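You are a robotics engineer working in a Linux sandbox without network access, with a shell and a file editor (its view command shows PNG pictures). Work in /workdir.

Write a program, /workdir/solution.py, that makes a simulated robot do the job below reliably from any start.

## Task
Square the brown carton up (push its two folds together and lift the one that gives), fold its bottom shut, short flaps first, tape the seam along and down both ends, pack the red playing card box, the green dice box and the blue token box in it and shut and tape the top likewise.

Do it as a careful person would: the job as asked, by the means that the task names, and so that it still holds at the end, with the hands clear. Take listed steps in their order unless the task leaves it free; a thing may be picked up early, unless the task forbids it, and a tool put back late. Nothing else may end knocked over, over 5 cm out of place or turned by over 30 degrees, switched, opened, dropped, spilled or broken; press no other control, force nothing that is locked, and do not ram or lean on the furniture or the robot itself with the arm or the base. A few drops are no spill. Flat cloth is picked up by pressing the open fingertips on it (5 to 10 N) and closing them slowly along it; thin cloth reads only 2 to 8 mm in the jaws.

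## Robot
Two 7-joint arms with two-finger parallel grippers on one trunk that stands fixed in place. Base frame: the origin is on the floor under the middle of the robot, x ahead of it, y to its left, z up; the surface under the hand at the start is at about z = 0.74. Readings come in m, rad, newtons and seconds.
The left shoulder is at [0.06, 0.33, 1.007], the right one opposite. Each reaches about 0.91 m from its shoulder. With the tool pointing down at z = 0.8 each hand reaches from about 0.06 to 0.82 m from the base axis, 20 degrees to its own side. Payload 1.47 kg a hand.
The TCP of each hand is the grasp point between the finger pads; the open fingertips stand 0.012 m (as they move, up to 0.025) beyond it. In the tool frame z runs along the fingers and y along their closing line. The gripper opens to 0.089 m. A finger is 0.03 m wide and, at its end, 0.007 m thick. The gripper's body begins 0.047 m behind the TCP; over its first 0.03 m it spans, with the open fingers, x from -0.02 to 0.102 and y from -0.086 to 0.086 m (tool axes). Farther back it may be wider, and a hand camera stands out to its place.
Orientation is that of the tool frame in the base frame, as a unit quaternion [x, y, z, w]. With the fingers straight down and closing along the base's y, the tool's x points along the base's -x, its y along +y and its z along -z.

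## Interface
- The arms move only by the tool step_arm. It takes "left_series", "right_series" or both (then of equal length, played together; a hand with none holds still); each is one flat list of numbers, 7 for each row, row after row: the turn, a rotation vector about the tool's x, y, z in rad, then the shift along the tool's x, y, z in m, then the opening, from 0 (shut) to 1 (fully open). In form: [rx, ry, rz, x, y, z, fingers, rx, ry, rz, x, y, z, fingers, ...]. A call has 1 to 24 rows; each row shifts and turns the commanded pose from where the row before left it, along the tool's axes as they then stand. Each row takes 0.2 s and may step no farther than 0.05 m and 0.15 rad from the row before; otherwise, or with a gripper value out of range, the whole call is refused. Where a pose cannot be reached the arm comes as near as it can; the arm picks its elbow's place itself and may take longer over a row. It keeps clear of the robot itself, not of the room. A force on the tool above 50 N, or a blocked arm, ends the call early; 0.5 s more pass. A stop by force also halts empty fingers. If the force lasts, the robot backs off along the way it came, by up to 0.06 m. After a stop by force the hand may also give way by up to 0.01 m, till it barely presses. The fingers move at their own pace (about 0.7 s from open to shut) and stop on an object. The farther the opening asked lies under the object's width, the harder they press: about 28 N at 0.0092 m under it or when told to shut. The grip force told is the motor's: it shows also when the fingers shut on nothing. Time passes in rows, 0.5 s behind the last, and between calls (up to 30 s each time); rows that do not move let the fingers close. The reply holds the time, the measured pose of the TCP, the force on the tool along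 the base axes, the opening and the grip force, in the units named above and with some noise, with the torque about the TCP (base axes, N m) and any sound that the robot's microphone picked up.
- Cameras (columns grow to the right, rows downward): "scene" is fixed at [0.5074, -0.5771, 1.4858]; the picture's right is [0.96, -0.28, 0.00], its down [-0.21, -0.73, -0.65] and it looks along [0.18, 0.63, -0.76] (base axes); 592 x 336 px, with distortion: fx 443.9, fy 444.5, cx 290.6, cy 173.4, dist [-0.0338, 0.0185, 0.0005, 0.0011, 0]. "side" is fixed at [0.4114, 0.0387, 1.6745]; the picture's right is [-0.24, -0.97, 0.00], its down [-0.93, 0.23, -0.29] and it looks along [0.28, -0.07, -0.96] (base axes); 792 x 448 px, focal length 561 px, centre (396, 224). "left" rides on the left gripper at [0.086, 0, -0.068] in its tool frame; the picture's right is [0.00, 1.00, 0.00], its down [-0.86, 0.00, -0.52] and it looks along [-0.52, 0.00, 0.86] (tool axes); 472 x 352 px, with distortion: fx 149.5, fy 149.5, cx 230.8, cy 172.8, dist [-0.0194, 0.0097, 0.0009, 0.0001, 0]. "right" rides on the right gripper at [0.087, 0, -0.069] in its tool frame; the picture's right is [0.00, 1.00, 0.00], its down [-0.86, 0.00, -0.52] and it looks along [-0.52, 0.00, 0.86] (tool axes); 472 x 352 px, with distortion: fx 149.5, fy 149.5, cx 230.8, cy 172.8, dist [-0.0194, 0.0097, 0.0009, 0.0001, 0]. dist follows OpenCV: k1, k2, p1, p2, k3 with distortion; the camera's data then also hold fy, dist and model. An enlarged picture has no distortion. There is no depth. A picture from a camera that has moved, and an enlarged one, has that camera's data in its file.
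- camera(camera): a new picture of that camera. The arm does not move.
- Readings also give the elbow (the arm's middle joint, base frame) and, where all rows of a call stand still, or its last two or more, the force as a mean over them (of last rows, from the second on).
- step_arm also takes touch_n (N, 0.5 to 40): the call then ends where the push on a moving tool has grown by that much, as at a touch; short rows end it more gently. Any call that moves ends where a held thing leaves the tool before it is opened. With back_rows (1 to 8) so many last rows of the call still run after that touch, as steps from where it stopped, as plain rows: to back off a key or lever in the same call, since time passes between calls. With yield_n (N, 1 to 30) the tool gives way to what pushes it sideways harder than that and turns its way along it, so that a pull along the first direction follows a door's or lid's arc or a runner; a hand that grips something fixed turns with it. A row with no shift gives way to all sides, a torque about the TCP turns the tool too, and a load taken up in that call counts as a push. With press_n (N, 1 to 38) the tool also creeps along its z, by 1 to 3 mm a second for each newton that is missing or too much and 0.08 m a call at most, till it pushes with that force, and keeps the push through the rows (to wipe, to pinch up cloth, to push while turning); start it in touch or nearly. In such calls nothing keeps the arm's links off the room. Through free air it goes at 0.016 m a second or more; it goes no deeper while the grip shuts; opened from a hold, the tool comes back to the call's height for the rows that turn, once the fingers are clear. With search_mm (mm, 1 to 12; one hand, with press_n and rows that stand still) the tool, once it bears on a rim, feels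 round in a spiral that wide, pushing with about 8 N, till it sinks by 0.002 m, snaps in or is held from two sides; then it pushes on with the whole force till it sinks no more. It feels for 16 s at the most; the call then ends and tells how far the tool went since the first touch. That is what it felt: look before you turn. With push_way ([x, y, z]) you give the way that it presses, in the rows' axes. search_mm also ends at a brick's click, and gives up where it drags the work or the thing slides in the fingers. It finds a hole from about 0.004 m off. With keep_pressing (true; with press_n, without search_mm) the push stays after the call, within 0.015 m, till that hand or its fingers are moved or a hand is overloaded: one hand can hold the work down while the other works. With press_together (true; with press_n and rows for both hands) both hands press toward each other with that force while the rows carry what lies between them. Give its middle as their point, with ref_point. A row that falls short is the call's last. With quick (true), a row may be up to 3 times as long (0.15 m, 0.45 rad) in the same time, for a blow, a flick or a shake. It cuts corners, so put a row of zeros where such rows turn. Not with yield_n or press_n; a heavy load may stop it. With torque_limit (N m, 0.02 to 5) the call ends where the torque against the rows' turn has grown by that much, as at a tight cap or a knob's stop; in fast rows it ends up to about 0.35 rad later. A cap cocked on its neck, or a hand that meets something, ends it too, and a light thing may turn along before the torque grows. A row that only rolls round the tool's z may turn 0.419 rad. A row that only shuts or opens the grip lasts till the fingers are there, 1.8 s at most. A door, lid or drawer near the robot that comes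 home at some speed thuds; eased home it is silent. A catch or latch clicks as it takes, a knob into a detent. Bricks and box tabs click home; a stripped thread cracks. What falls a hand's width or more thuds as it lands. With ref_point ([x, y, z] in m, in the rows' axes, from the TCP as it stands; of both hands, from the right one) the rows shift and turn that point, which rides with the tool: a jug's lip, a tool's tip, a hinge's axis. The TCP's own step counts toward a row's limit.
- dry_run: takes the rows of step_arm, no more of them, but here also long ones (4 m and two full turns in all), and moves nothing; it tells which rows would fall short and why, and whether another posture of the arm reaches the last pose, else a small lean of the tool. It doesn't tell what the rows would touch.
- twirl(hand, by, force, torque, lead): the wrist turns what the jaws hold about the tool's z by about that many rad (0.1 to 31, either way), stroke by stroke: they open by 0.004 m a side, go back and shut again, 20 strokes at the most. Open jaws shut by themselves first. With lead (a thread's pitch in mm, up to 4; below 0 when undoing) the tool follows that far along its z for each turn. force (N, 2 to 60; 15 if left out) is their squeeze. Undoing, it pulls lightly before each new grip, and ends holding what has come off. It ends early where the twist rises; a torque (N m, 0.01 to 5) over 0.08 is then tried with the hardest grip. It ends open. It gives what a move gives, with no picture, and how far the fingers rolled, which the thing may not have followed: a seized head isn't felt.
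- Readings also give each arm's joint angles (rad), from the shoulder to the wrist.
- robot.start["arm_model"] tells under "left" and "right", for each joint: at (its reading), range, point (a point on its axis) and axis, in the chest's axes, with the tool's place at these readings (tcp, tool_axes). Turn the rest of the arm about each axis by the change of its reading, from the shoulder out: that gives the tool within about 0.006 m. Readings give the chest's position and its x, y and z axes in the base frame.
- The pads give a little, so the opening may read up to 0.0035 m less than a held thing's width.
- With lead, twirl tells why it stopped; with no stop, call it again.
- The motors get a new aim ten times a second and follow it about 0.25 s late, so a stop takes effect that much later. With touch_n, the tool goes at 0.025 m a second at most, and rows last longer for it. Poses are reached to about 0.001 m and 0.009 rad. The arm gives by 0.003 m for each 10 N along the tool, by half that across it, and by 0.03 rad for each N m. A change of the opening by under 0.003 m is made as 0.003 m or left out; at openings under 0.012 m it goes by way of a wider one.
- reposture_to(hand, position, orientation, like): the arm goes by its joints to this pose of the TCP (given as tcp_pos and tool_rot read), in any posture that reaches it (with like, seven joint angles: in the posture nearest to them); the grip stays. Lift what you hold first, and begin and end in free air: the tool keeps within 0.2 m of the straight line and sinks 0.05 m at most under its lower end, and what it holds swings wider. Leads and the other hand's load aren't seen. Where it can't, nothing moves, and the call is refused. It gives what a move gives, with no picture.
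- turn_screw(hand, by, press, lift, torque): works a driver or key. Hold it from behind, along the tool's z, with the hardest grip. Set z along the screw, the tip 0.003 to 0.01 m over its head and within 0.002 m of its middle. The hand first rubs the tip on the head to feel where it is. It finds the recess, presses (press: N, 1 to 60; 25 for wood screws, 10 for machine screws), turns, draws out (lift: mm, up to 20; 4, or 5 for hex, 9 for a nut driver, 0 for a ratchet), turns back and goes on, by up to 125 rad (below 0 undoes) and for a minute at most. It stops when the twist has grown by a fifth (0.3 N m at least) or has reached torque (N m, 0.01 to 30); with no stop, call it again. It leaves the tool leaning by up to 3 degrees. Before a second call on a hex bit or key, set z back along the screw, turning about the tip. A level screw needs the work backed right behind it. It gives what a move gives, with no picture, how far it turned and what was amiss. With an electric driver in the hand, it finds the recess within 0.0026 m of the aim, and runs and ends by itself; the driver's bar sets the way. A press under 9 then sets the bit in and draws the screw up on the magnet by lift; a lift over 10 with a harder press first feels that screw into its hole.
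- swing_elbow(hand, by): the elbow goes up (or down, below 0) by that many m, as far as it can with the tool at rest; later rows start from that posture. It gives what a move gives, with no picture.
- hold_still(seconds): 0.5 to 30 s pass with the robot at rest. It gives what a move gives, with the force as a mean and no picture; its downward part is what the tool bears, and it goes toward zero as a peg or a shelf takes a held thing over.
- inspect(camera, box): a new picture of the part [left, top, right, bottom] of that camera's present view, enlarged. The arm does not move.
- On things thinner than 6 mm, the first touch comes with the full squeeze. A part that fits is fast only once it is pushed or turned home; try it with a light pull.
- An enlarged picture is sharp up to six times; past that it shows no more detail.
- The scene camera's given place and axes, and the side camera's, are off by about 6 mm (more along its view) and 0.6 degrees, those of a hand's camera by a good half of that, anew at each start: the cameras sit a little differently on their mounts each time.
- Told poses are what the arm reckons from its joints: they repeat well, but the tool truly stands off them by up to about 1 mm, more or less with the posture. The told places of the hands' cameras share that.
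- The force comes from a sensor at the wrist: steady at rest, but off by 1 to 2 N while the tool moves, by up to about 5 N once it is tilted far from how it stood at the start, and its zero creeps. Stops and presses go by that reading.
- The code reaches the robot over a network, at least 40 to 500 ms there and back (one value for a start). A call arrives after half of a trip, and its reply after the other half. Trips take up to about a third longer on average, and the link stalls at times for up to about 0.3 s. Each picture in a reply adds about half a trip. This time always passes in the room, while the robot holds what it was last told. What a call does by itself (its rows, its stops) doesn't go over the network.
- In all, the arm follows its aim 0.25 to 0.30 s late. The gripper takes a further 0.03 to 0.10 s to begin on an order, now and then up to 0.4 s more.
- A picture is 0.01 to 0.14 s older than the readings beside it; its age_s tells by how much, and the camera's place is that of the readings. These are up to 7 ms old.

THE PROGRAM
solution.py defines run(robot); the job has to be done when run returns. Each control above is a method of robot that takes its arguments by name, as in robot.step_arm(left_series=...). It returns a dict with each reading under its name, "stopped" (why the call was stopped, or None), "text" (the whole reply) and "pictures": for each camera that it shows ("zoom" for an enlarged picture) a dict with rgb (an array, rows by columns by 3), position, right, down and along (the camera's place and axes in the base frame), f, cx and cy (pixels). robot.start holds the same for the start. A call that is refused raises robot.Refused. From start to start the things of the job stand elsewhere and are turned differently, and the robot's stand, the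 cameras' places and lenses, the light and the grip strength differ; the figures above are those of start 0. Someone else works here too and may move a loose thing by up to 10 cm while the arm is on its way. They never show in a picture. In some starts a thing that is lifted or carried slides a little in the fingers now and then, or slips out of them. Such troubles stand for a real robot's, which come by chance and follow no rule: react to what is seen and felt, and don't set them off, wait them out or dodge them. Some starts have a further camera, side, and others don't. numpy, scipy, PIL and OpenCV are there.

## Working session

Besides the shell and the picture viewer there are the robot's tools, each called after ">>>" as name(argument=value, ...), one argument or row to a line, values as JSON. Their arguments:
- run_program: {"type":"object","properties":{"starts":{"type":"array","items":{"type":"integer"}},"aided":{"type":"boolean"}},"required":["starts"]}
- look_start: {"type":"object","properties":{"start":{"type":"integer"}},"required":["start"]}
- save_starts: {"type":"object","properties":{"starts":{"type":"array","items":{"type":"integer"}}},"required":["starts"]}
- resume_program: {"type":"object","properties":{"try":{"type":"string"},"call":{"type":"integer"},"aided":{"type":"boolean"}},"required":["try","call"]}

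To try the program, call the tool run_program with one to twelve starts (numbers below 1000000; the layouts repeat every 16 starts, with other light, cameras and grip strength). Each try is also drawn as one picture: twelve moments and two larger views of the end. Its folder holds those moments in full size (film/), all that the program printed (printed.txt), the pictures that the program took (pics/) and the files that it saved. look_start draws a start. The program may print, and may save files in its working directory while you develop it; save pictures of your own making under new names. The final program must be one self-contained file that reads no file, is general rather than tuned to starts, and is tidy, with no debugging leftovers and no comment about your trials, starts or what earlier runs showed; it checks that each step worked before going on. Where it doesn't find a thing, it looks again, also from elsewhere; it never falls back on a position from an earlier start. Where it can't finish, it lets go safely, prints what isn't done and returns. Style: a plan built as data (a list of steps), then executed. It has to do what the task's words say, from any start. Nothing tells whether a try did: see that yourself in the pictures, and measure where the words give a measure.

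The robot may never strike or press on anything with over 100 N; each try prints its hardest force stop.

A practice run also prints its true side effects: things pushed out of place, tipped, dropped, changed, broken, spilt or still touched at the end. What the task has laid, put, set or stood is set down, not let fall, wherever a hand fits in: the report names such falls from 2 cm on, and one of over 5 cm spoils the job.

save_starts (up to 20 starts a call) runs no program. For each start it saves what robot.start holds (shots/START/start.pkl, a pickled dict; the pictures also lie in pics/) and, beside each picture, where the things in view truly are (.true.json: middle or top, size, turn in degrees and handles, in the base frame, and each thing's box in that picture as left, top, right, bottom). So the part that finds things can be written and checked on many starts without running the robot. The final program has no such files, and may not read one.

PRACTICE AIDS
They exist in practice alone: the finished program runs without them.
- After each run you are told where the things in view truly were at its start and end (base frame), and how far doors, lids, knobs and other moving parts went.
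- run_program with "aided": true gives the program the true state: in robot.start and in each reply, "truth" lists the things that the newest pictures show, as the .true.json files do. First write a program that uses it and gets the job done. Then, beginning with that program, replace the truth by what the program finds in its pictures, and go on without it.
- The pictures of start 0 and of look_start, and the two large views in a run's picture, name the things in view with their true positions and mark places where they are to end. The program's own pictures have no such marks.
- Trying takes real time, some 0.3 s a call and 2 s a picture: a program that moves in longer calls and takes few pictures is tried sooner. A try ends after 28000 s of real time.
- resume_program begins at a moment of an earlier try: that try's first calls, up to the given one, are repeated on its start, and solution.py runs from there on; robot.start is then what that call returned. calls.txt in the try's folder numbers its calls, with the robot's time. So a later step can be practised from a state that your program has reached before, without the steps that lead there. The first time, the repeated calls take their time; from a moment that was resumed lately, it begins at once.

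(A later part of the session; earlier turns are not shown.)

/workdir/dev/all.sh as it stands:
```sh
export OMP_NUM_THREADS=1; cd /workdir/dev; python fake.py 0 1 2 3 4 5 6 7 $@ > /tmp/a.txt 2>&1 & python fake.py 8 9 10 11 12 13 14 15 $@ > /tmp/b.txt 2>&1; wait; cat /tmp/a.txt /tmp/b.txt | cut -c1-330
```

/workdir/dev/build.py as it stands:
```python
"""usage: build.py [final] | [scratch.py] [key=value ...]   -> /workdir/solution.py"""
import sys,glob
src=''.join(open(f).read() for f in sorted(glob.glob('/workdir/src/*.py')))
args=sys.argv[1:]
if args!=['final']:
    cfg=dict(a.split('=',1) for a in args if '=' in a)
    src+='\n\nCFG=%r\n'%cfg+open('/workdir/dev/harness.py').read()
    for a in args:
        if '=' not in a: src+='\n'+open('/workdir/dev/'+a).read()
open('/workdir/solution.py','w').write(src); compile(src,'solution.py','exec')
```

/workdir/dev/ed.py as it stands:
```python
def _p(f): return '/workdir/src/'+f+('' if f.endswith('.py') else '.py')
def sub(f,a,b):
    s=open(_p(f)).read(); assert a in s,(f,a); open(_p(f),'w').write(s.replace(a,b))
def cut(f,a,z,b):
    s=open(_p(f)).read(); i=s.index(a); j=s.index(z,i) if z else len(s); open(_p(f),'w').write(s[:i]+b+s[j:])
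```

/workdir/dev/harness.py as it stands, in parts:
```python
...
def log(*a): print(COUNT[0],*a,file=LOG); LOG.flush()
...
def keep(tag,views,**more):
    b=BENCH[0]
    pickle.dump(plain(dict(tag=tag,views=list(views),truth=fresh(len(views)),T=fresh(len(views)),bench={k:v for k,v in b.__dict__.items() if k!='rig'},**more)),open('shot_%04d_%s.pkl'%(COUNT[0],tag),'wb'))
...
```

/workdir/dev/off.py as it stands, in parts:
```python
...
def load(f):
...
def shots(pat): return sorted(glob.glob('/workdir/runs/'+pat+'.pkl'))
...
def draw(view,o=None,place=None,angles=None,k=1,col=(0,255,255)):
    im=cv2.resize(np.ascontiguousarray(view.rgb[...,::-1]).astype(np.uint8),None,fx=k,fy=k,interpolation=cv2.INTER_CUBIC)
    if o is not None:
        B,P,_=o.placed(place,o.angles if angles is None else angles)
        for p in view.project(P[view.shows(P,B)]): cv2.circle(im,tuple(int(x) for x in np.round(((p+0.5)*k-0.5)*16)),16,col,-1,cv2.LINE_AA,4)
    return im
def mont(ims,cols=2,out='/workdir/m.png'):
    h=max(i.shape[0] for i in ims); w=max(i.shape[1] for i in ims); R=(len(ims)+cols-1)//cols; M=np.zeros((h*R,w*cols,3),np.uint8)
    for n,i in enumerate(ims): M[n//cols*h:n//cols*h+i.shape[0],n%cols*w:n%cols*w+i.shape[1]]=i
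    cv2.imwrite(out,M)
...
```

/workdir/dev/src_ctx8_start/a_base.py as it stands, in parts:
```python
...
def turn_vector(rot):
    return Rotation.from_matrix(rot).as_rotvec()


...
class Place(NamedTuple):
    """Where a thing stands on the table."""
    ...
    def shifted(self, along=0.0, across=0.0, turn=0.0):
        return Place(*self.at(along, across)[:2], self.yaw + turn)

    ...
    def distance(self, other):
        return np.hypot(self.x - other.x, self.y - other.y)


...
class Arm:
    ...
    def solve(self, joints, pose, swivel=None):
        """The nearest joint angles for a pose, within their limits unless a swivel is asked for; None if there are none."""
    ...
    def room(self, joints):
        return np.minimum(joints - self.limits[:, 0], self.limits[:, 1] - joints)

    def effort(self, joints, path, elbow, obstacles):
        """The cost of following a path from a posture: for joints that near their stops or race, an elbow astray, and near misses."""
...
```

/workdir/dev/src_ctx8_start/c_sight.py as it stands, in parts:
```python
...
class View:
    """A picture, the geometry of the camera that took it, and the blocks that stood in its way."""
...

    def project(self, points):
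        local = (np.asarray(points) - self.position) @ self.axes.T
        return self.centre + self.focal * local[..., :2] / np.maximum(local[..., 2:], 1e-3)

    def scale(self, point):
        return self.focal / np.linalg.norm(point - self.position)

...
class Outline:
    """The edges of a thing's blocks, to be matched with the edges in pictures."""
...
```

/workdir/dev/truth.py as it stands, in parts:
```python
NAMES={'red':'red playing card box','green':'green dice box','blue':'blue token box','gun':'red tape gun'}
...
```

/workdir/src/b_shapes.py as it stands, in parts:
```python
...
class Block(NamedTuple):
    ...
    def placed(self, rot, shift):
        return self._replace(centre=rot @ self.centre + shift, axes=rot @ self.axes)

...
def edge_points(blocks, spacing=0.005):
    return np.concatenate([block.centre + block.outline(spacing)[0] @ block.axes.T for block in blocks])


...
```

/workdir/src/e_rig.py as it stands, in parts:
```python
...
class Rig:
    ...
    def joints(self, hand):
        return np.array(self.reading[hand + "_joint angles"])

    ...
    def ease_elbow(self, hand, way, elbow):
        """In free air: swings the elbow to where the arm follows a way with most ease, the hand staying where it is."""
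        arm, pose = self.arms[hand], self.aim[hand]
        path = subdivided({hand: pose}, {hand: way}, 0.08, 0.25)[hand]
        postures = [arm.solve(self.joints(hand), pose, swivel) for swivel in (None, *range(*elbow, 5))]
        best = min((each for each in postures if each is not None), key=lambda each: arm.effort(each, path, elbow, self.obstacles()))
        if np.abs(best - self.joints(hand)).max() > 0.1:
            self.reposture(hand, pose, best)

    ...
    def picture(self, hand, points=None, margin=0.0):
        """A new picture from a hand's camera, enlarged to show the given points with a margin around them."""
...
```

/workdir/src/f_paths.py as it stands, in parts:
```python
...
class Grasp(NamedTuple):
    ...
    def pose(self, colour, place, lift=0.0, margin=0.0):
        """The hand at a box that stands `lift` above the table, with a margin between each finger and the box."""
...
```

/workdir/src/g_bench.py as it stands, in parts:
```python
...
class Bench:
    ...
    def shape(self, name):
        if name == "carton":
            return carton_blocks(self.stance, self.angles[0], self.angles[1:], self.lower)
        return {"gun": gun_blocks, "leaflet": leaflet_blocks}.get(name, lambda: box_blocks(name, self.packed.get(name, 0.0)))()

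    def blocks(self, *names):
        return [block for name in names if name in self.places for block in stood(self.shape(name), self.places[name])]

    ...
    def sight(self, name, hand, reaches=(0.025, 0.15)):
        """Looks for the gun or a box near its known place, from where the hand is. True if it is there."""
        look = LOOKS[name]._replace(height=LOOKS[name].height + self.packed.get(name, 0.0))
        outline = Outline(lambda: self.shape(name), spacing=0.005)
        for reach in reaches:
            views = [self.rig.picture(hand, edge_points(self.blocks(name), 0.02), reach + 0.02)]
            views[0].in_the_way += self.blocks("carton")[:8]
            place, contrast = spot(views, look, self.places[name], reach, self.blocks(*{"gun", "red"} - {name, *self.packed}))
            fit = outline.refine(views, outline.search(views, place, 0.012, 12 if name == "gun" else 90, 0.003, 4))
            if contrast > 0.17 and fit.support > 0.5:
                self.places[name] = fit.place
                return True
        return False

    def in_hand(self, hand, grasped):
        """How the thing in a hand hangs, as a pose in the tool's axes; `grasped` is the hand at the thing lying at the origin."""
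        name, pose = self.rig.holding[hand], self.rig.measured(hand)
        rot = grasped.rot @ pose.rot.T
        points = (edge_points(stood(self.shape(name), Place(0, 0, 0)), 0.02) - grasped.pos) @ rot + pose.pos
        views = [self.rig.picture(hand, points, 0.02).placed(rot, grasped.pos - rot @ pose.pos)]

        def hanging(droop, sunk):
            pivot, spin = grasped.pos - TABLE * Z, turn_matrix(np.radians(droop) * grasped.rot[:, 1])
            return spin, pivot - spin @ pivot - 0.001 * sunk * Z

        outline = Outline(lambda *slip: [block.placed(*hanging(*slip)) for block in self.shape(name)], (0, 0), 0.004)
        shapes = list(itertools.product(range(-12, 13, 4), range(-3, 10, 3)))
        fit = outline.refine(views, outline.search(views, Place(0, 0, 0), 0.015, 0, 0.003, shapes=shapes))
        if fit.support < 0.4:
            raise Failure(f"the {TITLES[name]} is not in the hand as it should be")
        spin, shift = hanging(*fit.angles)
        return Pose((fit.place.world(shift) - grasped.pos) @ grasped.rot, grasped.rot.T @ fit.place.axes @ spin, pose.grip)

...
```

```bash
cd /workdir/dev; python - <<'E'
from ed import *
sub('e_rig','''        postures = [arm.solve(self.joints(hand), pose, swivel) for swivel in (None, *range(*elbow, 5))]
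        best = min((each for each in postures if each is not None), key=lambda each: arm.effort(each, path, elbow, self.obstacles()))
''','''        swung = [arm.solve(self.joints(hand), pose, swivel) for swivel in range(*elbow, 5)]
        best = min([self.joints(hand)] + [each for each in swung if each is not None and arm.room(each).min() > 0.12],
                   key=lambda each: arm.effort(each, path, elbow, self.obstacles()))
''')
E
cat > held.py <<'E'
"""held.py pattern [show] : re-run in_hand on saved shots"""
from off import *
import off
def rerun(f):
    d=load(f); b=d['bench']; v=d['views'][0]; name=d['tag'][4:]; b.rig.holding={v.hand:name}; b.rig.measured=lambda h:v.pose; b.rig.picture=lambda *a:v
    T=d['T'].get(NAMES[name]); p=v.pose; g=d['grasped']; mid=(GUN_MIDDLE if name=='gun' else BOXES[name][2]/2)*Z
    try: r=b.in_hand(v.hand,g)
    except Failure: return name,None,None,None
    true=g.rot@((T['centre']-p.pos)@p.rot)+g.pos-TABLE*Z-mid; est=g.rot@(r.pos+r.rot@mid)+g.pos-TABLE*Z-mid
    o=Outline(lambda:[k.placed(p.rot@r.rot,p.pos+p.rot@r.pos-TABLE*Z) for k in b.shape(name)],spacing=.004)
    return name,1e3*true,1e3*(est-true),draw(v,o,Place(0,0,0)),np.degrees(turn_vector(g.rot@r.rot))
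if __name__=='__main__':
    ims=[]
    for f in [f for p in sys.argv[1:] for f in shots(p)]:
        n,t,e,im,*a=rerun(f); print(f.split('/')[-2][2:],f.split('_')[-2],n,*(['FAIL'] if t is None else ['true',np.round(t,1),'err',np.round(e,1),np.round(a[0]).astype(int)])); ims.append(im)
    mont([i for i in ims if i is not None][:4],2)
E
python held.py '053_start15/shot_0303_held*' '053_start12/shot_0279_held*' '053_start15/shot_0136_held*' '053_start12/shot_0256_held*' >/dev/null; cp ../m.png ../m1.png; python held.py '053*/shot_*_held[rb]*' '053*/shot_*_heldgr*' '053_start15/shot_*_heldgun'
```

```text
3_start0 0239 red true [ 0.4 -0.3  0.4] err [-1.1 -0.8 -2.8] [-2  0  0]
3_start0 0282 blue true [-0.8  1.6 -1.3] err [ 1.7  0.7 -3.3] [1 0 0]
3_start12 0256 red true [ 0.1  0.7 -0.7] err [-0.1 -0.3 -6.1] [3 0 0]
3_start12 0301 blue true [-0.5  0.8 -0.7] err [ 0.3  0.9 -6.8] [-5  0 -1]
3_start15 0260 red true [ 0.4 -1.  -0.6] err [-0.8 -1.  -0.1] [ 2  0 -1]
3_start15 0303 blue true [0.6 0.2 1.4] err [ -0.3   8.6 -11.9] [7 0 0]
3_start15 0310 blue true [ 0.2 -0.6 -0.1] err [ 0.6  9.2 -9.8] [7 0 0]
3_start15 0317 blue true [ 1.  -0.5  0.8] err [-0.5  1.5 -2.1] [-5  0  0]
3_start0 0261 green true [ 0.9 -0.5 -1.1] err [ 1.   1.1 -5. ] [0 1 0]
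3_start12 0279 green true [ 0.4 -0.5  0.8] err [ 2.9  1.2 -7.1] [0 0 0]
3_start15 0282 green true [ 0.7 -0.5 -1.2] err [-0.7 -2.7 -2.5] [ 0  0 -1]
3_start15 0136 gun true [-3.5  0.7 -1.5] err [ 5.4  2.2 -7. ] [ 0  1 -1]
3_start15 0186 gun true [-3.  -0.1 -2.1] err [ 4.   3.1 -4.8] [0 1 0]
```

View /workdir/m1.png

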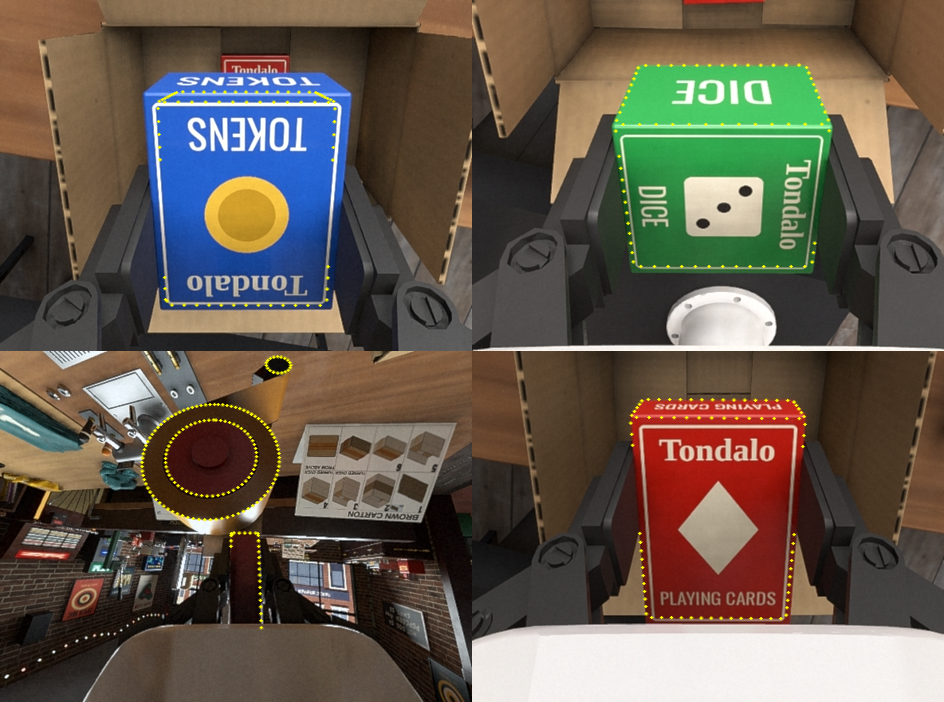

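```bash
cd /workdir/dev; python - <<'E'
from ed import *
sub('c_sight','''    def project(self, points):''','''    def without_print(self, point):
        """The picture without thin bright lines, such as the print on a box at a point."""
        width = 2 * int(0.0014 * self.scale(point) + 1) + 1
        rgb = cv2.morphologyEx(np.uint8(self.rgb), cv2.MORPH_OPEN, cv2.getStructuringElement(cv2.MORPH_ELLIPSE, (width, width)))
        return View(rgb, self.position, self.axes, self.focal, self.centre, self.in_the_way)

    def project(self, points):''')
sub('g_bench','''        views = [self.rig.picture(hand, points, 0.02).placed(rot, grasped.pos - rot @ pose.pos)]
''','''        views = [self.rig.picture(hand, points, 0.02).without_print(pose.pos).placed(rot, grasped.pos - rot @ pose.pos)]
''')
E
python held.py '053*/shot_*_held[rb]*' '053*/shot_*_heldgr*' '053_start15/shot_*_heldgun' | cut -c1-100
cat > sights.py <<'E'
"""sights.py pattern : re-run sight on saved shots"""
from off import *
E={}
for f in [f for p in sys.argv[1:] for f in shots(p)]:
    d=load(f); b=d['bench']; v=d['views'][0]; name=d['tag']; T=d['T'].get(NAMES[name])
    if not T: continue
    true=Place(*T['centre'][:2],T['yaw']); row=[]
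    if b.places[name].distance(true)>.03: continue
    for plain in (0,1):
        b.places[name]=true.shifted(.004,.003); w=v.without_print(true.at()) if plain else v; b.rig.picture=lambda *a:w
        ok=b.sight(name,v.hand,(.025,)); row.append(1e3*b.places[name].distance(true) if ok else 99)
    E.setdefault((name,name in b.packed),[]).append(row)
for k,r in E.items(): r=np.array(r); print(k,len(r),'median',np.round(np.median(r,0),1),'worst',np.round(np.sort(r,0)[-3:].T,1).tolist())
E
python sights.py '05[23]*/shot_*_red' '05[23]*/shot_*_green' '05[23]*/shot_*_blue'; sed -n '/^def corrected/,$p' ../src/c_sight.py
```

```text
3_start0 0239 red true [ 0.4 -0.3  0.4] err [-1.2 -0.6 -1.7] [0 0 0]
3_start0 0282 blue true [-0.8  1.6 -1.3] err [ 1.7  0.6 -3.3] [1 0 0]
3_start12 0256 red true [ 0.1  0.7 -0.7] err [ 0.9 -1.4 -2.3] [ 6  0 -1]
3_start12 0301 blue true [-0.5  0.8 -0.7] err [-0.2  0.4 -4.2] [-1  0  0]
3_start15 0260 red true [ 0.4 -1.  -0.6] err [-0.6 -1.   1.3] [ 1  0 -1]
3_start15 0303 blue true [0.6 0.2 1.4] err [-0.5  0.9 -0.3] [-2  0  0]
3_start15 0310 blue true [ 0.2 -0.6 -0.1] err [ 0.8  1.7 -0. ] [-2  0  0]
3_start15 0317 blue true [ 1.  -0.5  0.8] err [-0.3  1.6 -0.1] [-3  0 -1]
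3_start0 0261 green true [ 0.9 -0.5 -1.1] err [ 0.4  1.4 -3.3] [0 0 0]
3_start12 0279 green true [ 0.4 -0.5  0.8] err [ 1.9  1.  -3.7] [0 1 0]
3_start15 0282 green true [ 0.7 -0.5 -1.2] err [-0.7 -2.1  0.7] [ 3  0 -1]
3_start15 0136 gun true [-3.5  0.7 -1.5] err [ 5.3  2.4 -6.7] [ 0  1 -1]
3_start15 0186 gun true [-3.  -0.1 -2.1] err [ 4.   3.1 -4.7] [0 1 0]
('red', False) 16 median [1.4 1.3] worst [[2.2, 2.4, 3.7], [1.6, 2.1, 2.4]]
('red', True) 3 median [1.3 1.2] worst [[0.2, 1.3, 1.4], [0.2, 1.2, 2.1]]
('green', False) 16 median [1.2 1.2] worst [[2.0, 5.6, 13.4], [1.9, 5.3, 16.1]]
('green', True) 3 median [1.  0.3] worst [[0.4, 1.0, 1.4], [0.3, 0.3, 1.4]]
('blue', False) 14 median [1.2 1.2] worst [[1.8, 1.8, 2.6], [1.8, 1.9, 2.6]]
('blue', True) 3 median [6.1 4. ] worst [[2.8, 6.1, 6.2], [0.6, 4.0, 6.6]]
def corrected(view, pose, error):
    """A view from a hand's camera, given how far that camera sits off its told place in the tool's axes."""
    rot = turn_matrix(pose.rot @ error[3:])
    return View(view.rgb, view.position + pose.rot @ error[:3], view.axes @ rot.T, view.focal, view.centre, view.in_the_way)


def mount_errors(shots, outline):
    """The errors of the hand cameras' mounts, from shots (hand, pose, view, fit) of one thing at rest."""
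    matched = [outline.matches(view, fit.place, fit.angles, 0.001) for _, _, view, fit in shots]
    usual = np.tile([0.0025] * 3 + [0.004] * 3, (2, 1))
    first = shots[0][3]

    def misses(state):
        errors = dict(zip(HANDS, state[3:].reshape(2, 6) * usual))
        points = outline.placed(Place(*(first.place + state[:3] * (0.001, 0.001, 0.5))), first.angles)[1]
        parts = [0.25 * weights * ((corrected(view, pose, errors[hand]).project(points[seen]) - pixels) * normals).sum(1)
                 for (hand, pose, view, _), (seen, pixels, normals, weights) in zip(shots, matched)]
        return np.concatenate([*parts, 0.5 * state[3:]])

    state = least_squares(misses, np.zeros(15), loss="soft_l1", f_scale=0.3, diff_step=1e-3).x
    return dict(zip(HANDS, state[3:].reshape(2, 6) * usual))
```

```bash
cd /workdir/dev; python - <<'E'
from ed import *
sub('g_bench','''            views = [self.rig.picture(hand, edge_points(self.blocks(name), 0.02), reach + 0.02)]
''','''            views = [self.rig.picture(hand, edge_points(self.blocks(name), 0.02), reach + 0.02).without_print(self.places[name].at())]
''')
h=open('harness.py').read()
h+='''_me=mount_errors
def mount_errors(shots,outline):
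    r=_me(shots,outline); keep('mount',[s[2] for s in shots],fits=[s[3] for s in shots]); log('MOUNT',*[np.round(1e3*r[h],1) for h in HANDS]); return r
'''
open('harness.py','w').write(h)
s=open('sights.py').read().replace("w=v.without_print(true.at()) if plain else v;","w=v; View.without_print=WP if plain else (lambda s,p:s);").replace("E={}","E={}; WP=View.without_print")
open('sights.py','w').write(s)
E
python sights.py '05[23]*/shot_*_gun'; bash all.sh | grep -v "rep [0-9]* $"; python build.py tries=3
```

```text
('gun', False) 29 median [1.6 1.5] worst [[2.8, 2.8, 3.3], [2.9, 3.2, 3.2]]
L2 [  0.49  -0.15 -76.8 ] t616 rep 12 21 tapeR J7 0.1
L5 [  0.46  -0.31 -88.8 ] t620 rep 9 16 pick_uR blue 7
L7 [  0.45  -0.28 -84.  ] t660 rep 5 4 squareL green 7 | 15 pick_uR green 5
L9 [  0.49  -0.22 -84.  ] t612 rep 10 10 repostR gunlow 87
L12 [  0.46  -0.21 -78.  ] t599 rep 9 8 seizeR armcarton 4 | 10 lowerR armcarton 6
```

>>> run_program(
  starts=[15,2,8,25],
  aided=true,
)

```text
start 15: the program ran to its end; ended at 308 s after 166 calls; force stops 0; side effects: none; picture: runs/055_start15/film.png
truly, at the start (base frame, m): brown carton middle [0.652, -0.109, 0.742], turned -75.0 degrees; red playing card box middle [0.536, 0.126, 0.75], turned 7.0 degrees; brown carton inside top [0.614, -0.12, 0.813], turned -75.0 degrees; green dice box middle [0.484, 0.013, 0.758], turned -42.0 degrees; blue token box middle [0.668, 0.133, 0.756], turned 62.0 degrees; brown carton left bottom flap middle [0.57, -0.101, 0.748], turned to 0.0 degrees (shut 90.0, open 0.0); brown carton front bottom flap middle [0.574, -0.131, 0.742], turned to 0.1 degrees (shut 90.0, open 0.0); brown carton back bottom flap middle [0.611, -0.266, 0.751], turned to 0.0 degrees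 (shut 90.0, open 0.0); brown carton left wall middle [0.644, -0.08, 0.748], turned to 2.0 degrees (shut 90.0, open 0.0); brown carton back wall middle [0.69, -0.244, 0.751], turned to 178.0 degrees (shut 90.0, open 0.0)
truly, at the end (base frame, m): brown carton middle [0.441, -0.198, 0.856], turned -83.0 degrees; red playing card box middle [0.536, 0.126, 0.75], turned 7.0 degrees; brown carton inside top [0.512, -0.19, 0.896], turned -83.0 degrees; green dice box middle [0.416, 0.006, 0.758], turned -105.0 degrees; blue token box middle [0.67, 0.137, 0.756], turned 68.0 degrees; brown carton right bottom flap middle [0.518, -0.253, 0.899], turned to 88.2 degrees (shut 90.0, open 0.0); brown carton left bottom flap middle [0.505, -0.121, 0.899], turned to 88.1 degrees (shut 90.0, open 0.0); brown carton front bottom flap middle [0.465, -0.195, 0.929], turned to 42.4 degrees (shut 90.0, open 0.0); brown carton back bottom flap middle [0.559, -0.179, 0.928], turned to 42.3 degrees (shut 90.0, open 0.0); brown carton right wall middle [0.524, -0.288, 0.856], turned to 92.0 degrees (shut 90.0, open 0.0); brown carton left wall middle [0.5, -0.086, 0.856], turned to 92.0 degrees (shut 90.0, open 0.0); brown carton back wall middle [0.583, -0.176, 0.856], turned to 88.0 degrees (shut 90.0, open 0.0); brown carton right top flap middle [0.524, -0.288, 0.779], turned to 0.1 degrees (shut 90.0, open 0.0); brown carton left top flap middle [0.5, -0.086, 0.779], turned to 0.0 degrees (shut 90.0, open 0.0); brown carton front top flap middle [0.442, -0.198, 0.775], turned to 1.5 degrees (shut 90.0, open 0.0); brown carton back top flap middle [0.583, -0.176, 0.775], turned to -0.0 degrees (shut 90.0, open 0.0)
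truly, parts that move: brown carton left bottom flap turns from 90 (shut) to 0 (open) degrees: 0 at the start, 0 to 164.9 on the way, 88.1 at the end; brown carton front bottom flap turns from 90 (shut) to 0 (open) degrees: 0.1 at the start, -0.9 to 84.9 on the way, 42.4 at the end; brown carton back bottom flap turns from 90 (shut) to 0 (open) degrees: 0 at the start, -0.9 to 85.2 on the way, 42.3 at the end; brown carton left wall turns from 90 (shut) to 0 (open) degrees: 2 at the start, 2 to 135 on the way, 92 at the end; brown carton back wall turns from 90 (shut) to 0 (open) degrees: 178 at the start, 45 to 178 on the way, 88 at the end; brown carton left top flap turns from 90 (shut) to 0 (open) degrees: 0 at the start, 0 to 0 on the way, 0 at the end; brown carton front top flap turns from 90 (shut) to 0 (open) degrees: 0 at the start, 0 to 2 on the way, 1.5 at the end; brown carton back top flap turns from 90 (shut) to 0 (open) degrees: -0.1 at the start, -0.4 to 0.8 on the way, -0 at the end
stand it bottom up: the carton does not stand square
stand it bottom up: the carton does not stand square
take the tape gun: a hand cannot reach its place
take the tape gun: a hand cannot reach its place
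take the tape gun: a hand cannot reach its place
GAVE UP 8 take the tape gun
0@0 1@14 2@26 3@26 4@53 5@76 6@138 7@150 8@161 t 308 real 696

start 2: the program ran to its end; ended at 577 s after 322 calls; force stops 0; side effects: none; picture: runs/055_start2/film.png
truly, at the start (base frame, m): brown carton middle [0.469, 0.0, 0.742], turned -71.0 degrees; red playing card box middle [0.653, 0.164, 0.75], turned 170.0 degrees; brown carton inside top [0.431, -0.013, 0.813], turned -71.0 degrees; green dice box middle [0.754, 0.114, 0.758], turned 84.0 degrees; blue token box middle [0.436, 0.17, 0.756], turned 110.0 degrees; brown carton back bottom flap middle [0.437, -0.159, 0.751], turned to 0.0 degrees (shut 90.0, open 0.0); brown carton back wall middle [0.514, -0.132, 0.751], turned to 178.0 degrees (shut 90.0, open 0.0); brown carton right bottom flap middle [0.451, -0.186, 0.744], turned to -0.0 degrees (shut 90.0, open 0.0); brown carton right wall middle [0.524, -0.161, 0.744], turned to 2.0 degrees (shut 90.0, open 0.0); brown carton front bottom flap middle [0.392, -0.026, 0.742], turned to 0.0 degrees (shut 90.0, open 0.0); brown carton left bottom flap middle [0.386, 0.003, 0.748], turned to 0.0 degrees (shut 90.0, open 0.0); brown carton back top flap middle [0.591, -0.105, 0.751], turned to 0.0 degrees (shut 90.0, open 0.0); brown carton left wall middle [0.459, 0.029, 0.748], turned to 2.0 degrees (shut 90.0, open 0.0); brown carton right top flap middle [0.597, -0.135, 0.744], turned to -0.0 degrees (shut 90.0, open 0.0); brown carton left top flap middle [0.532, 0.054, 0.748], turned to 0.0 degrees (shut 90.0, open 0.0); brown carton front top flap middle [0.545, 0.027, 0.742], turned to 0.0 degrees (shut 90.0, open 0.0)
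truly, at the end (base frame, m): brown carton middle [0.556, -0.115, 0.787], turned -71.0 degrees; red playing card box middle [0.494, -0.137, 0.754], turned -71.0 degrees; brown carton inside top [0.488, -0.138, 0.748], turned -71.0 degrees; green dice box middle [0.754, 0.114, 0.758], turned 84.0 degrees; blue token box middle [0.436, 0.17, 0.756], turned 110.0 degrees; brown carton left top flap middle [0.455, -0.042, 0.865], turned to -0.0 degrees (shut 90.0, open 0.0); valve spool middle [0.644, -0.587, 0.764], turned -80.0 degrees; brown carton left wall middle [0.455, -0.042, 0.787], turned to 90.2 degrees (shut 90.0, open 0.0); valve spool middle [0.653, -0.638, 0.764], turned -80.0 degrees; brown carton front top flap middle [0.583, -0.106, 0.854], turned to -53.3 degrees (shut 90.0, open 0.0); brown carton back top flap middle [0.393, -0.17, 0.855], turned to -52.1 degrees (shut 90.0, open 0.0); brown carton left bottom flap middle [0.466, -0.076, 0.746], turned to 89.9 degrees (shut 90.0, open 0.0); white washer middle [0.725, -0.573, 0.758], turned 100.0 degrees; white washer middle [0.734, -0.624, 0.758], turned 100.0 degrees; brown carton right top flap middle [0.52, -0.235, 0.865], turned to -0.0 degrees (shut 90.0, open 0.0); drip grate middle [0.631, -0.814, 0.747], turned -80.0 degrees
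truly, parts that move: brown carton back bottom flap turns from 90 (shut) to 0 (open) degrees: 0 at the start, -0.6 to 90.4 on the way, 90.3 at the end; brown carton back wall turns from 90 (shut) to 0 (open) degrees: 178 at the start, 45 to 178 on the way, 89.8 at the end; brown carton right bottom flap turns from 90 (shut) to 0 (open) degrees: -0 at the start, -0 to 167.8 on the way, 89.9 at the end; brown carton right wall turns from 90 (shut) to 0 (open) degrees: 2 at the start, 2 to 135 on the way, 90.2 at the end; brown carton front bottom flap turns from 90 (shut) to 0 (open) degrees: 0 at the start, -0.5 to 90.4 on the way, 90.2 at the end; brown carton left bottom flap turns from 90 (shut) to 0 (open) degrees: 0 at the start, 0 to 163.2 on the way, 89.9 at the end; brown carton back top flap turns from 90 (shut) to 0 (open) degrees: 0 at the start, -100.4 to 1.4 on the way, -52.1 at the end; brown carton left wall turns from 90 (shut) to 0 (open) degrees: 2 at the start, 2 to 135 on the way, 90.2 at the end
take the tape gun: the tape gun is not between the fingers
take the tape gun: the tape gun is not where it was
pack the red playing card box: the red playing card box is not between the fingers
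pack the green dice box: the green dice box is not where it was
pack the green dice box: the green dice box is not where it was
pack the green dice box: the green dice box is not where it was
GAVE UP 16 pack the green dice box
0@0 1@14 2@22 3@22 4@35 5@62 6@83 7@95 8@106 9@137 10@186 11@197 12@202 13@223 14@242 15@256 16@292 t 577 real 1233

start 8: the program ran to its end; ended at 921 s after 410 calls; force stops 0; side effects: none; picture: runs/055_start8/film.png
truly, at the start (base frame, m): brown carton middle [0.566, -0.185, 0.742], turned -101.0 degrees; red playing card box middle [0.6, -0.012, 0.75], turned 71.0 degrees; brown carton inside top [0.527, -0.178, 0.813], turned -101.0 degrees; green dice box middle [0.805, -0.021, 0.758], turned -66.0 degrees; blue token box middle [0.711, 0.013, 0.756], turned 79.0 degrees; brown carton back wall middle [0.54, -0.322, 0.751], turned to 178.0 degrees (shut 90.0, open 0.0); brown carton back bottom flap middle [0.46, -0.307, 0.751], turned to 0.0 degrees (shut 90.0, open 0.0); brown carton right wall middle [0.534, -0.352, 0.744], turned to 2.0 degrees (shut 90.0, open 0.0); brown carton right bottom flap middle [0.458, -0.338, 0.744], turned to -0.0 degrees (shut 90.0, open 0.0); brown carton back top flap middle [0.62, -0.337, 0.751], turned to 0.0 degrees (shut 90.0, open 0.0); brown carton right top flap middle [0.61, -0.366, 0.744], turned to -0.0 degrees (shut 90.0, open 0.0); brown carton front bottom flap middle [0.486, -0.17, 0.742], turned to 0.0 degrees (shut 90.0, open 0.0); brown carton left wall middle [0.571, -0.155, 0.748], turned to 2.0 degrees (shut 90.0, open 0.0); brown carton left bottom flap middle [0.495, -0.141, 0.748], turned to 0.0 degrees (shut 90.0, open 0.0); brown carton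 front top flap middle [0.645, -0.2, 0.742], turned to 0.0 degrees (shut 90.0, open 0.0); brown carton left top flap middle [0.647, -0.17, 0.748], turned to 0.0 degrees (shut 90.0, open 0.0)
truly, at the end (base frame, m): brown carton middle [0.563, -0.265, 0.787], turned -82.0 degrees; red playing card box middle [0.49, -0.271, 0.753], turned -83.0 degrees; brown carton inside top [0.492, -0.275, 0.748], turned -82.0 degrees; green dice box middle [0.457, -0.275, 0.781], turned -173.0 degrees; blue token box middle [0.522, -0.268, 0.779], turned 98.0 degrees; brown carton right top flap middle [0.502, -0.338, 0.829], turned to 90.0 degrees (shut 90.0, open 0.0); brown carton left top flap middle [0.482, -0.207, 0.829], turned to 90.0 degrees (shut 90.0, open 0.0); brown carton front top flap middle [0.528, -0.27, 0.833], turned to 90.3 degrees (shut 90.0, open 0.0); brown carton back top flap middle [0.456, -0.275, 0.833], turned to 90.3 degrees (shut 90.0, open 0.0); brown carton right wall middle [0.506, -0.373, 0.787], turned to 91.7 degrees (shut 90.0, open 0.0); brown carton left wall middle [0.478, -0.171, 0.787], turned to 91.7 degrees (shut 90.0, open 0.0); brown carton back wall middle [0.421, -0.28, 0.787], turned to 88.3 degrees (shut 90.0, open 0.0); brown carton left bottom flap middle [0.482, -0.207, 0.745], turned to 89.7 degrees (shut 90.0, open 0.0); brown carton front bottom flap middle [0.528, -0.27, 0.742], turned to 90.0 degrees (shut 90.0, open 0.0); brown carton back bottom flap middle [0.456, -0.275, 0.742], turned to 90.0 degrees (shut 90.0, open 0.0); red tape gun middle [0.584, -0.62, 0.769], turned -4.0 degrees
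truly, parts that move: brown carton back wall turns from 90 (shut) to 0 (open) degrees: 178 at the start, 45 to 178 on the way, 88.3 at the end; brown carton back bottom flap turns from 90 (shut) to 0 (open) degrees: 0 at the start, 0 to 90.3 on the way, 90 at the end; brown carton right wall turns from 90 (shut) to 0 (open) degrees: 2 at the start, 2 to 135 on the way, 91.7 at the end; brown carton right bottom flap turns from 90 (shut) to 0 (open) degrees: -0 at the start, -0 to 167.2 on the way, 89.7 at the end; brown carton back top flap turns from 90 (shut) to 0 (open) degrees: 0 at the start, -98.9 to 90.4 on the way, 90.3 at the end; brown carton right top flap turns from 90 (shut) to 0 (open) degrees: -0 at the start, -0 to 164 on the way, 90 at the end; brown carton front bottom flap turns from 90 (shut) to 0 (open) degrees: 0 at the start, 0 to 90.4 on the way, 90 at the end; brown carton left wall turns from 90 (shut) to 0 (open) degrees: 2 at the start, 2 to 135 on the way, 91.7 at the end
0@0 1@14 2@26 3@26 4@40 5@63 6@84 7@96 8@107 9@119 10@169 11@180 12@185 13@203 14@224 15@235 16@258 17@289 18@310 19@322 20@334 21@346 22@393 23@404 24@409 25@410 t 921 real 1952

start 25: the program ran to its end; ended at 788 s after 404 calls; force stops 0; side effects: none; picture: runs/055_start25/film.png
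truly, at the start (base frame, m): brown carton middle [0.554, -0.09, 0.742], turned -97.0 degrees; red playing card box middle [0.437, 0.085, 0.75], turned 177.0 degrees; brown carton inside top [0.515, -0.085, 0.813], turned -97.0 degrees; green dice box middle [0.586, 0.078, 0.758], turned -167.0 degrees; blue token box middle [0.704, 0.138, 0.756], turned 75.0 degrees; brown carton back bottom flap middle [0.455, -0.219, 0.751], turned to 0.0 degrees (shut 90.0, open 0.0); brown carton right bottom flap middle [0.455, -0.249, 0.744], turned to -0.0 degrees (shut 90.0, open 0.0); brown carton front bottom flap middle [0.473, -0.08, 0.742], turned to 0.0 degrees (shut 90.0, open 0.0); brown carton left bottom flap middle [0.481, -0.05, 0.748], turned to 0.0 degrees (shut 90.0, open 0.0); brown carton back wall middle [0.536, -0.229, 0.751], turned to 178.0 degrees (shut 90.0, open 0.0); brown carton left wall middle [0.558, -0.06, 0.748], turned to 2.0 degrees (shut 90.0, open 0.0); brown carton right wall middle [0.532, -0.259, 0.744], turned to 2.0 degrees (shut 90.0, open 0.0); brown carton back top flap middle [0.616, -0.24, 0.751], turned to 0.0 degrees (shut 90.0, open 0.0); brown carton left top flap middle [0.635, -0.07, 0.748], turned to 0.0 degrees (shut 90.0, open 0.0); brown carton right top flap middle [0.609, -0.269, 0.744], turned to -0.0 degrees (shut 90.0, open 0.0); brown carton front top flap middle [0.635, -0.101, 0.742], turned to 0.0 degrees (shut 90.0, open 0.0)
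truly, at the end (base frame, m): brown carton middle [0.56, -0.219, 0.787], turned -78.0 degrees; red playing card box middle [0.489, -0.233, 0.753], turned 101.0 degrees; brown carton inside top [0.49, -0.234, 0.748], turned -78.0 degrees; green dice box middle [0.454, -0.241, 0.781], turned 101.0 degrees; blue token box middle [0.517, -0.227, 0.779], turned 101.0 degrees; brown carton right top flap middle [0.503, -0.298, 0.829], turned to 90.0 degrees (shut 90.0, open 0.0); brown carton left top flap middle [0.476, -0.169, 0.829], turned to 90.0 degrees (shut 90.0, open 0.0); brown carton front top flap middle [0.525, -0.227, 0.833], turned to 90.3 degrees (shut 90.0, open 0.0); brown carton back top flap middle [0.454, -0.24, 0.833], turned to 90.3 degrees (shut 90.0, open 0.0); brown carton right wall middle [0.51, -0.333, 0.787], turned to 90.5 degrees (shut 90.0, open 0.0); brown carton left wall middle [0.469, -0.134, 0.787], turned to 90.5 degrees (shut 90.0, open 0.0); brown carton back wall middle [0.419, -0.247, 0.787], turned to 89.5 degrees (shut 90.0, open 0.0); brown carton left bottom flap middle [0.476, -0.169, 0.745], turned to 89.7 degrees (shut 90.0, open 0.0); brown carton front bottom flap middle [0.525, -0.227, 0.742], turned to 90.0 degrees (shut 90.0, open 0.0); brown carton back bottom flap middle [0.454, -0.24, 0.742], turned to 90.0 degrees (shut 90.0, open 0.0); red tape gun middle [0.719, -0.457, 0.769], turned -10.0 degrees
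truly, parts that move: brown carton back bottom flap turns from 90 (shut) to 0 (open) degrees: 0 at the start, 0 to 90.3 on the way, 90 at the end; brown carton right bottom flap turns from 90 (shut) to 0 (open) degrees: -0 at the start, -0 to 164.3 on the way, 89.7 at the end; brown carton front bottom flap turns from 90 (shut) to 0 (open) degrees: 0 at the start, 0 to 90.4 on the way, 90 at the end; brown carton left bottom flap turns from 90 (shut) to 0 (open) degrees: 0 at the start, 0 to 164.3 on the way, 89.7 at the end; brown carton back wall turns from 90 (shut) to 0 (open) degrees: 178 at the start, 45 to 178 on the way, 89.5 at the end; brown carton left wall turns from 90 (shut) to 0 (open) degrees: 2 at the start, 2 to 135 on the way, 90.5 at the end; brown carton right wall turns from 90 (shut) to 0 (open) degrees: 2 at the start, 2 to 135 on the way, 90.5 at the end; brown carton back top flap turns from 90 (shut) to 0 (open) degrees: 0 at the start, -100.1 to 90.4 on the way, 90.3 at the end
0@0 1@14 2@22 3@22 4@35 5@57 6@77 7@89 8@100 9@112 10@162 11@180 12@185 13@204 14@223 15@234 16@256 17@278 18@299 19@311 20@323 21@334 22@384 23@396 24@401 25@402 t 788 real 1777
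```

```bash
cd /workdir; ls runs | tail -8; python dev/brief.py 055 | cut -c1-260 | head -80; wc -l src/*.py
```

```text
053_start12
053_start15
053_start2
054_start2
055_start15
055_start2
055_start25
055_start8
055_start15 F>26: {4: 29}
  1@19 sight gun True 39.7 31.9 -95.6
  1@20 sight red False -14.0 -556.0 63.0
  5@96 fit 0.38 {0: 86} 29.6 -3.2 -2.0
  5@96 Failure('the carton does not stand square') roll:1463
  5@117 Failure('the carton does not stand square') roll:1463
  7@161 fit 0.55 {1: 44, 3: 44} -1.4 7.3 -0.8
  8@162 Failure('a hand cannot reach its place') approach:859<take_gun:1535
  8@164 Failure('a hand cannot reach its place') approach:859<take_gun:1535
  8@165 Failure('a hand cannot reach its place') approach:859<take_gun:1535
055_start2 F>26: {4: 36}
  1@19 sight gun True ?
  1@21 sight green True -313.4 59.0 25.9
  5@83 fit 0.32 {0: 94} -28.9 2.2 -3.4
  5@83 fit 0.67 {0: 87} -2.7 1.4 0.0
  8@116 stopped in row 10 (right hand): the held thing left the tool; the commanded pose is now the measured one
  8@116 Failure('the tape gun is not between the fingers') check_holds:790<play:778<move:757<shift:793<take_gun:1550
  8@117 stopped in row 1 (right hand): the held thing left the tool; the commanded pose is now the measured one
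  8@122 sight gun True -15.1 46.3 -77.5
  8@124 sight gun True -0.0 3.5 0.6
  8@124 Failure('the tape gun is not where it was') confirm:1225<take_gun:1543
  9@148 stopped in row 11 (left hand): the held thing left the tool; the commanded pose is now the measured one
  9@186 fit 0.46 {} -0.0 -2.3 -0.3
  12@223 fit 0.34 {0: 83} -27.0 -0.5 -0.0
  13@242 fit 0.32 {0: 94} 0.9 18.4 -11.7
055_start25 F>26: {4: 31}
  1@19 sight gun True ?
  5@77 fit 0.38 {0: 86} 27.8 -2.4 -1.3
  9@162 fit 0.55 {} -0.5 -3.0 -0.3
  12@204 fit 0.41 {0: 92} -26.8 -17.8 -1.1
  13@223 fit 0.40 {0: 98} 3.1 13.7 -12.2
055_start8 F>26: {4: 32}
  1@21 sight green False -23.0 7.0 76.0
  5@84 fit 0.34 {0: 89} 28.3 -1.5 -0.9
  9@123 held gun |  0.8 -1.6  1.6 | -0.   0.3  1.1 | -1.5  3.5 -1.3
  9@169 fit 0.53 {} -0.2 -3.5 -0.6
  12@192 fit 0.68 {} -0.8 -2.9 -0.7
  12@203 fit 0.38 {0: 93} -27.7 -19.7 -0.7
  13@224 fit 0.35 {0: 103} 4.6 16.4 -12.3
  17@310 sight blue True -4.9 -1.8 -0.3
  21@350 held gun |  1.7 -1.6  1.9 | -0.   0.2  1.1 | -2.1  2.7 -1.2
  287 src/a_base.py
  132 src/b_shapes.py
  215 src/c_sight.py
   75 src/d_survey.py
  204 src/e_rig.py
  144 src/f_paths.py
  169 src/g_bench.py
   90 src/h_room.py
   98 src/i_flat.py
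   93 src/j_fold.py
  150 src/k_tape.py
  143 src/l_pack.py
   91 src/z_plan.py
 1891 total
```

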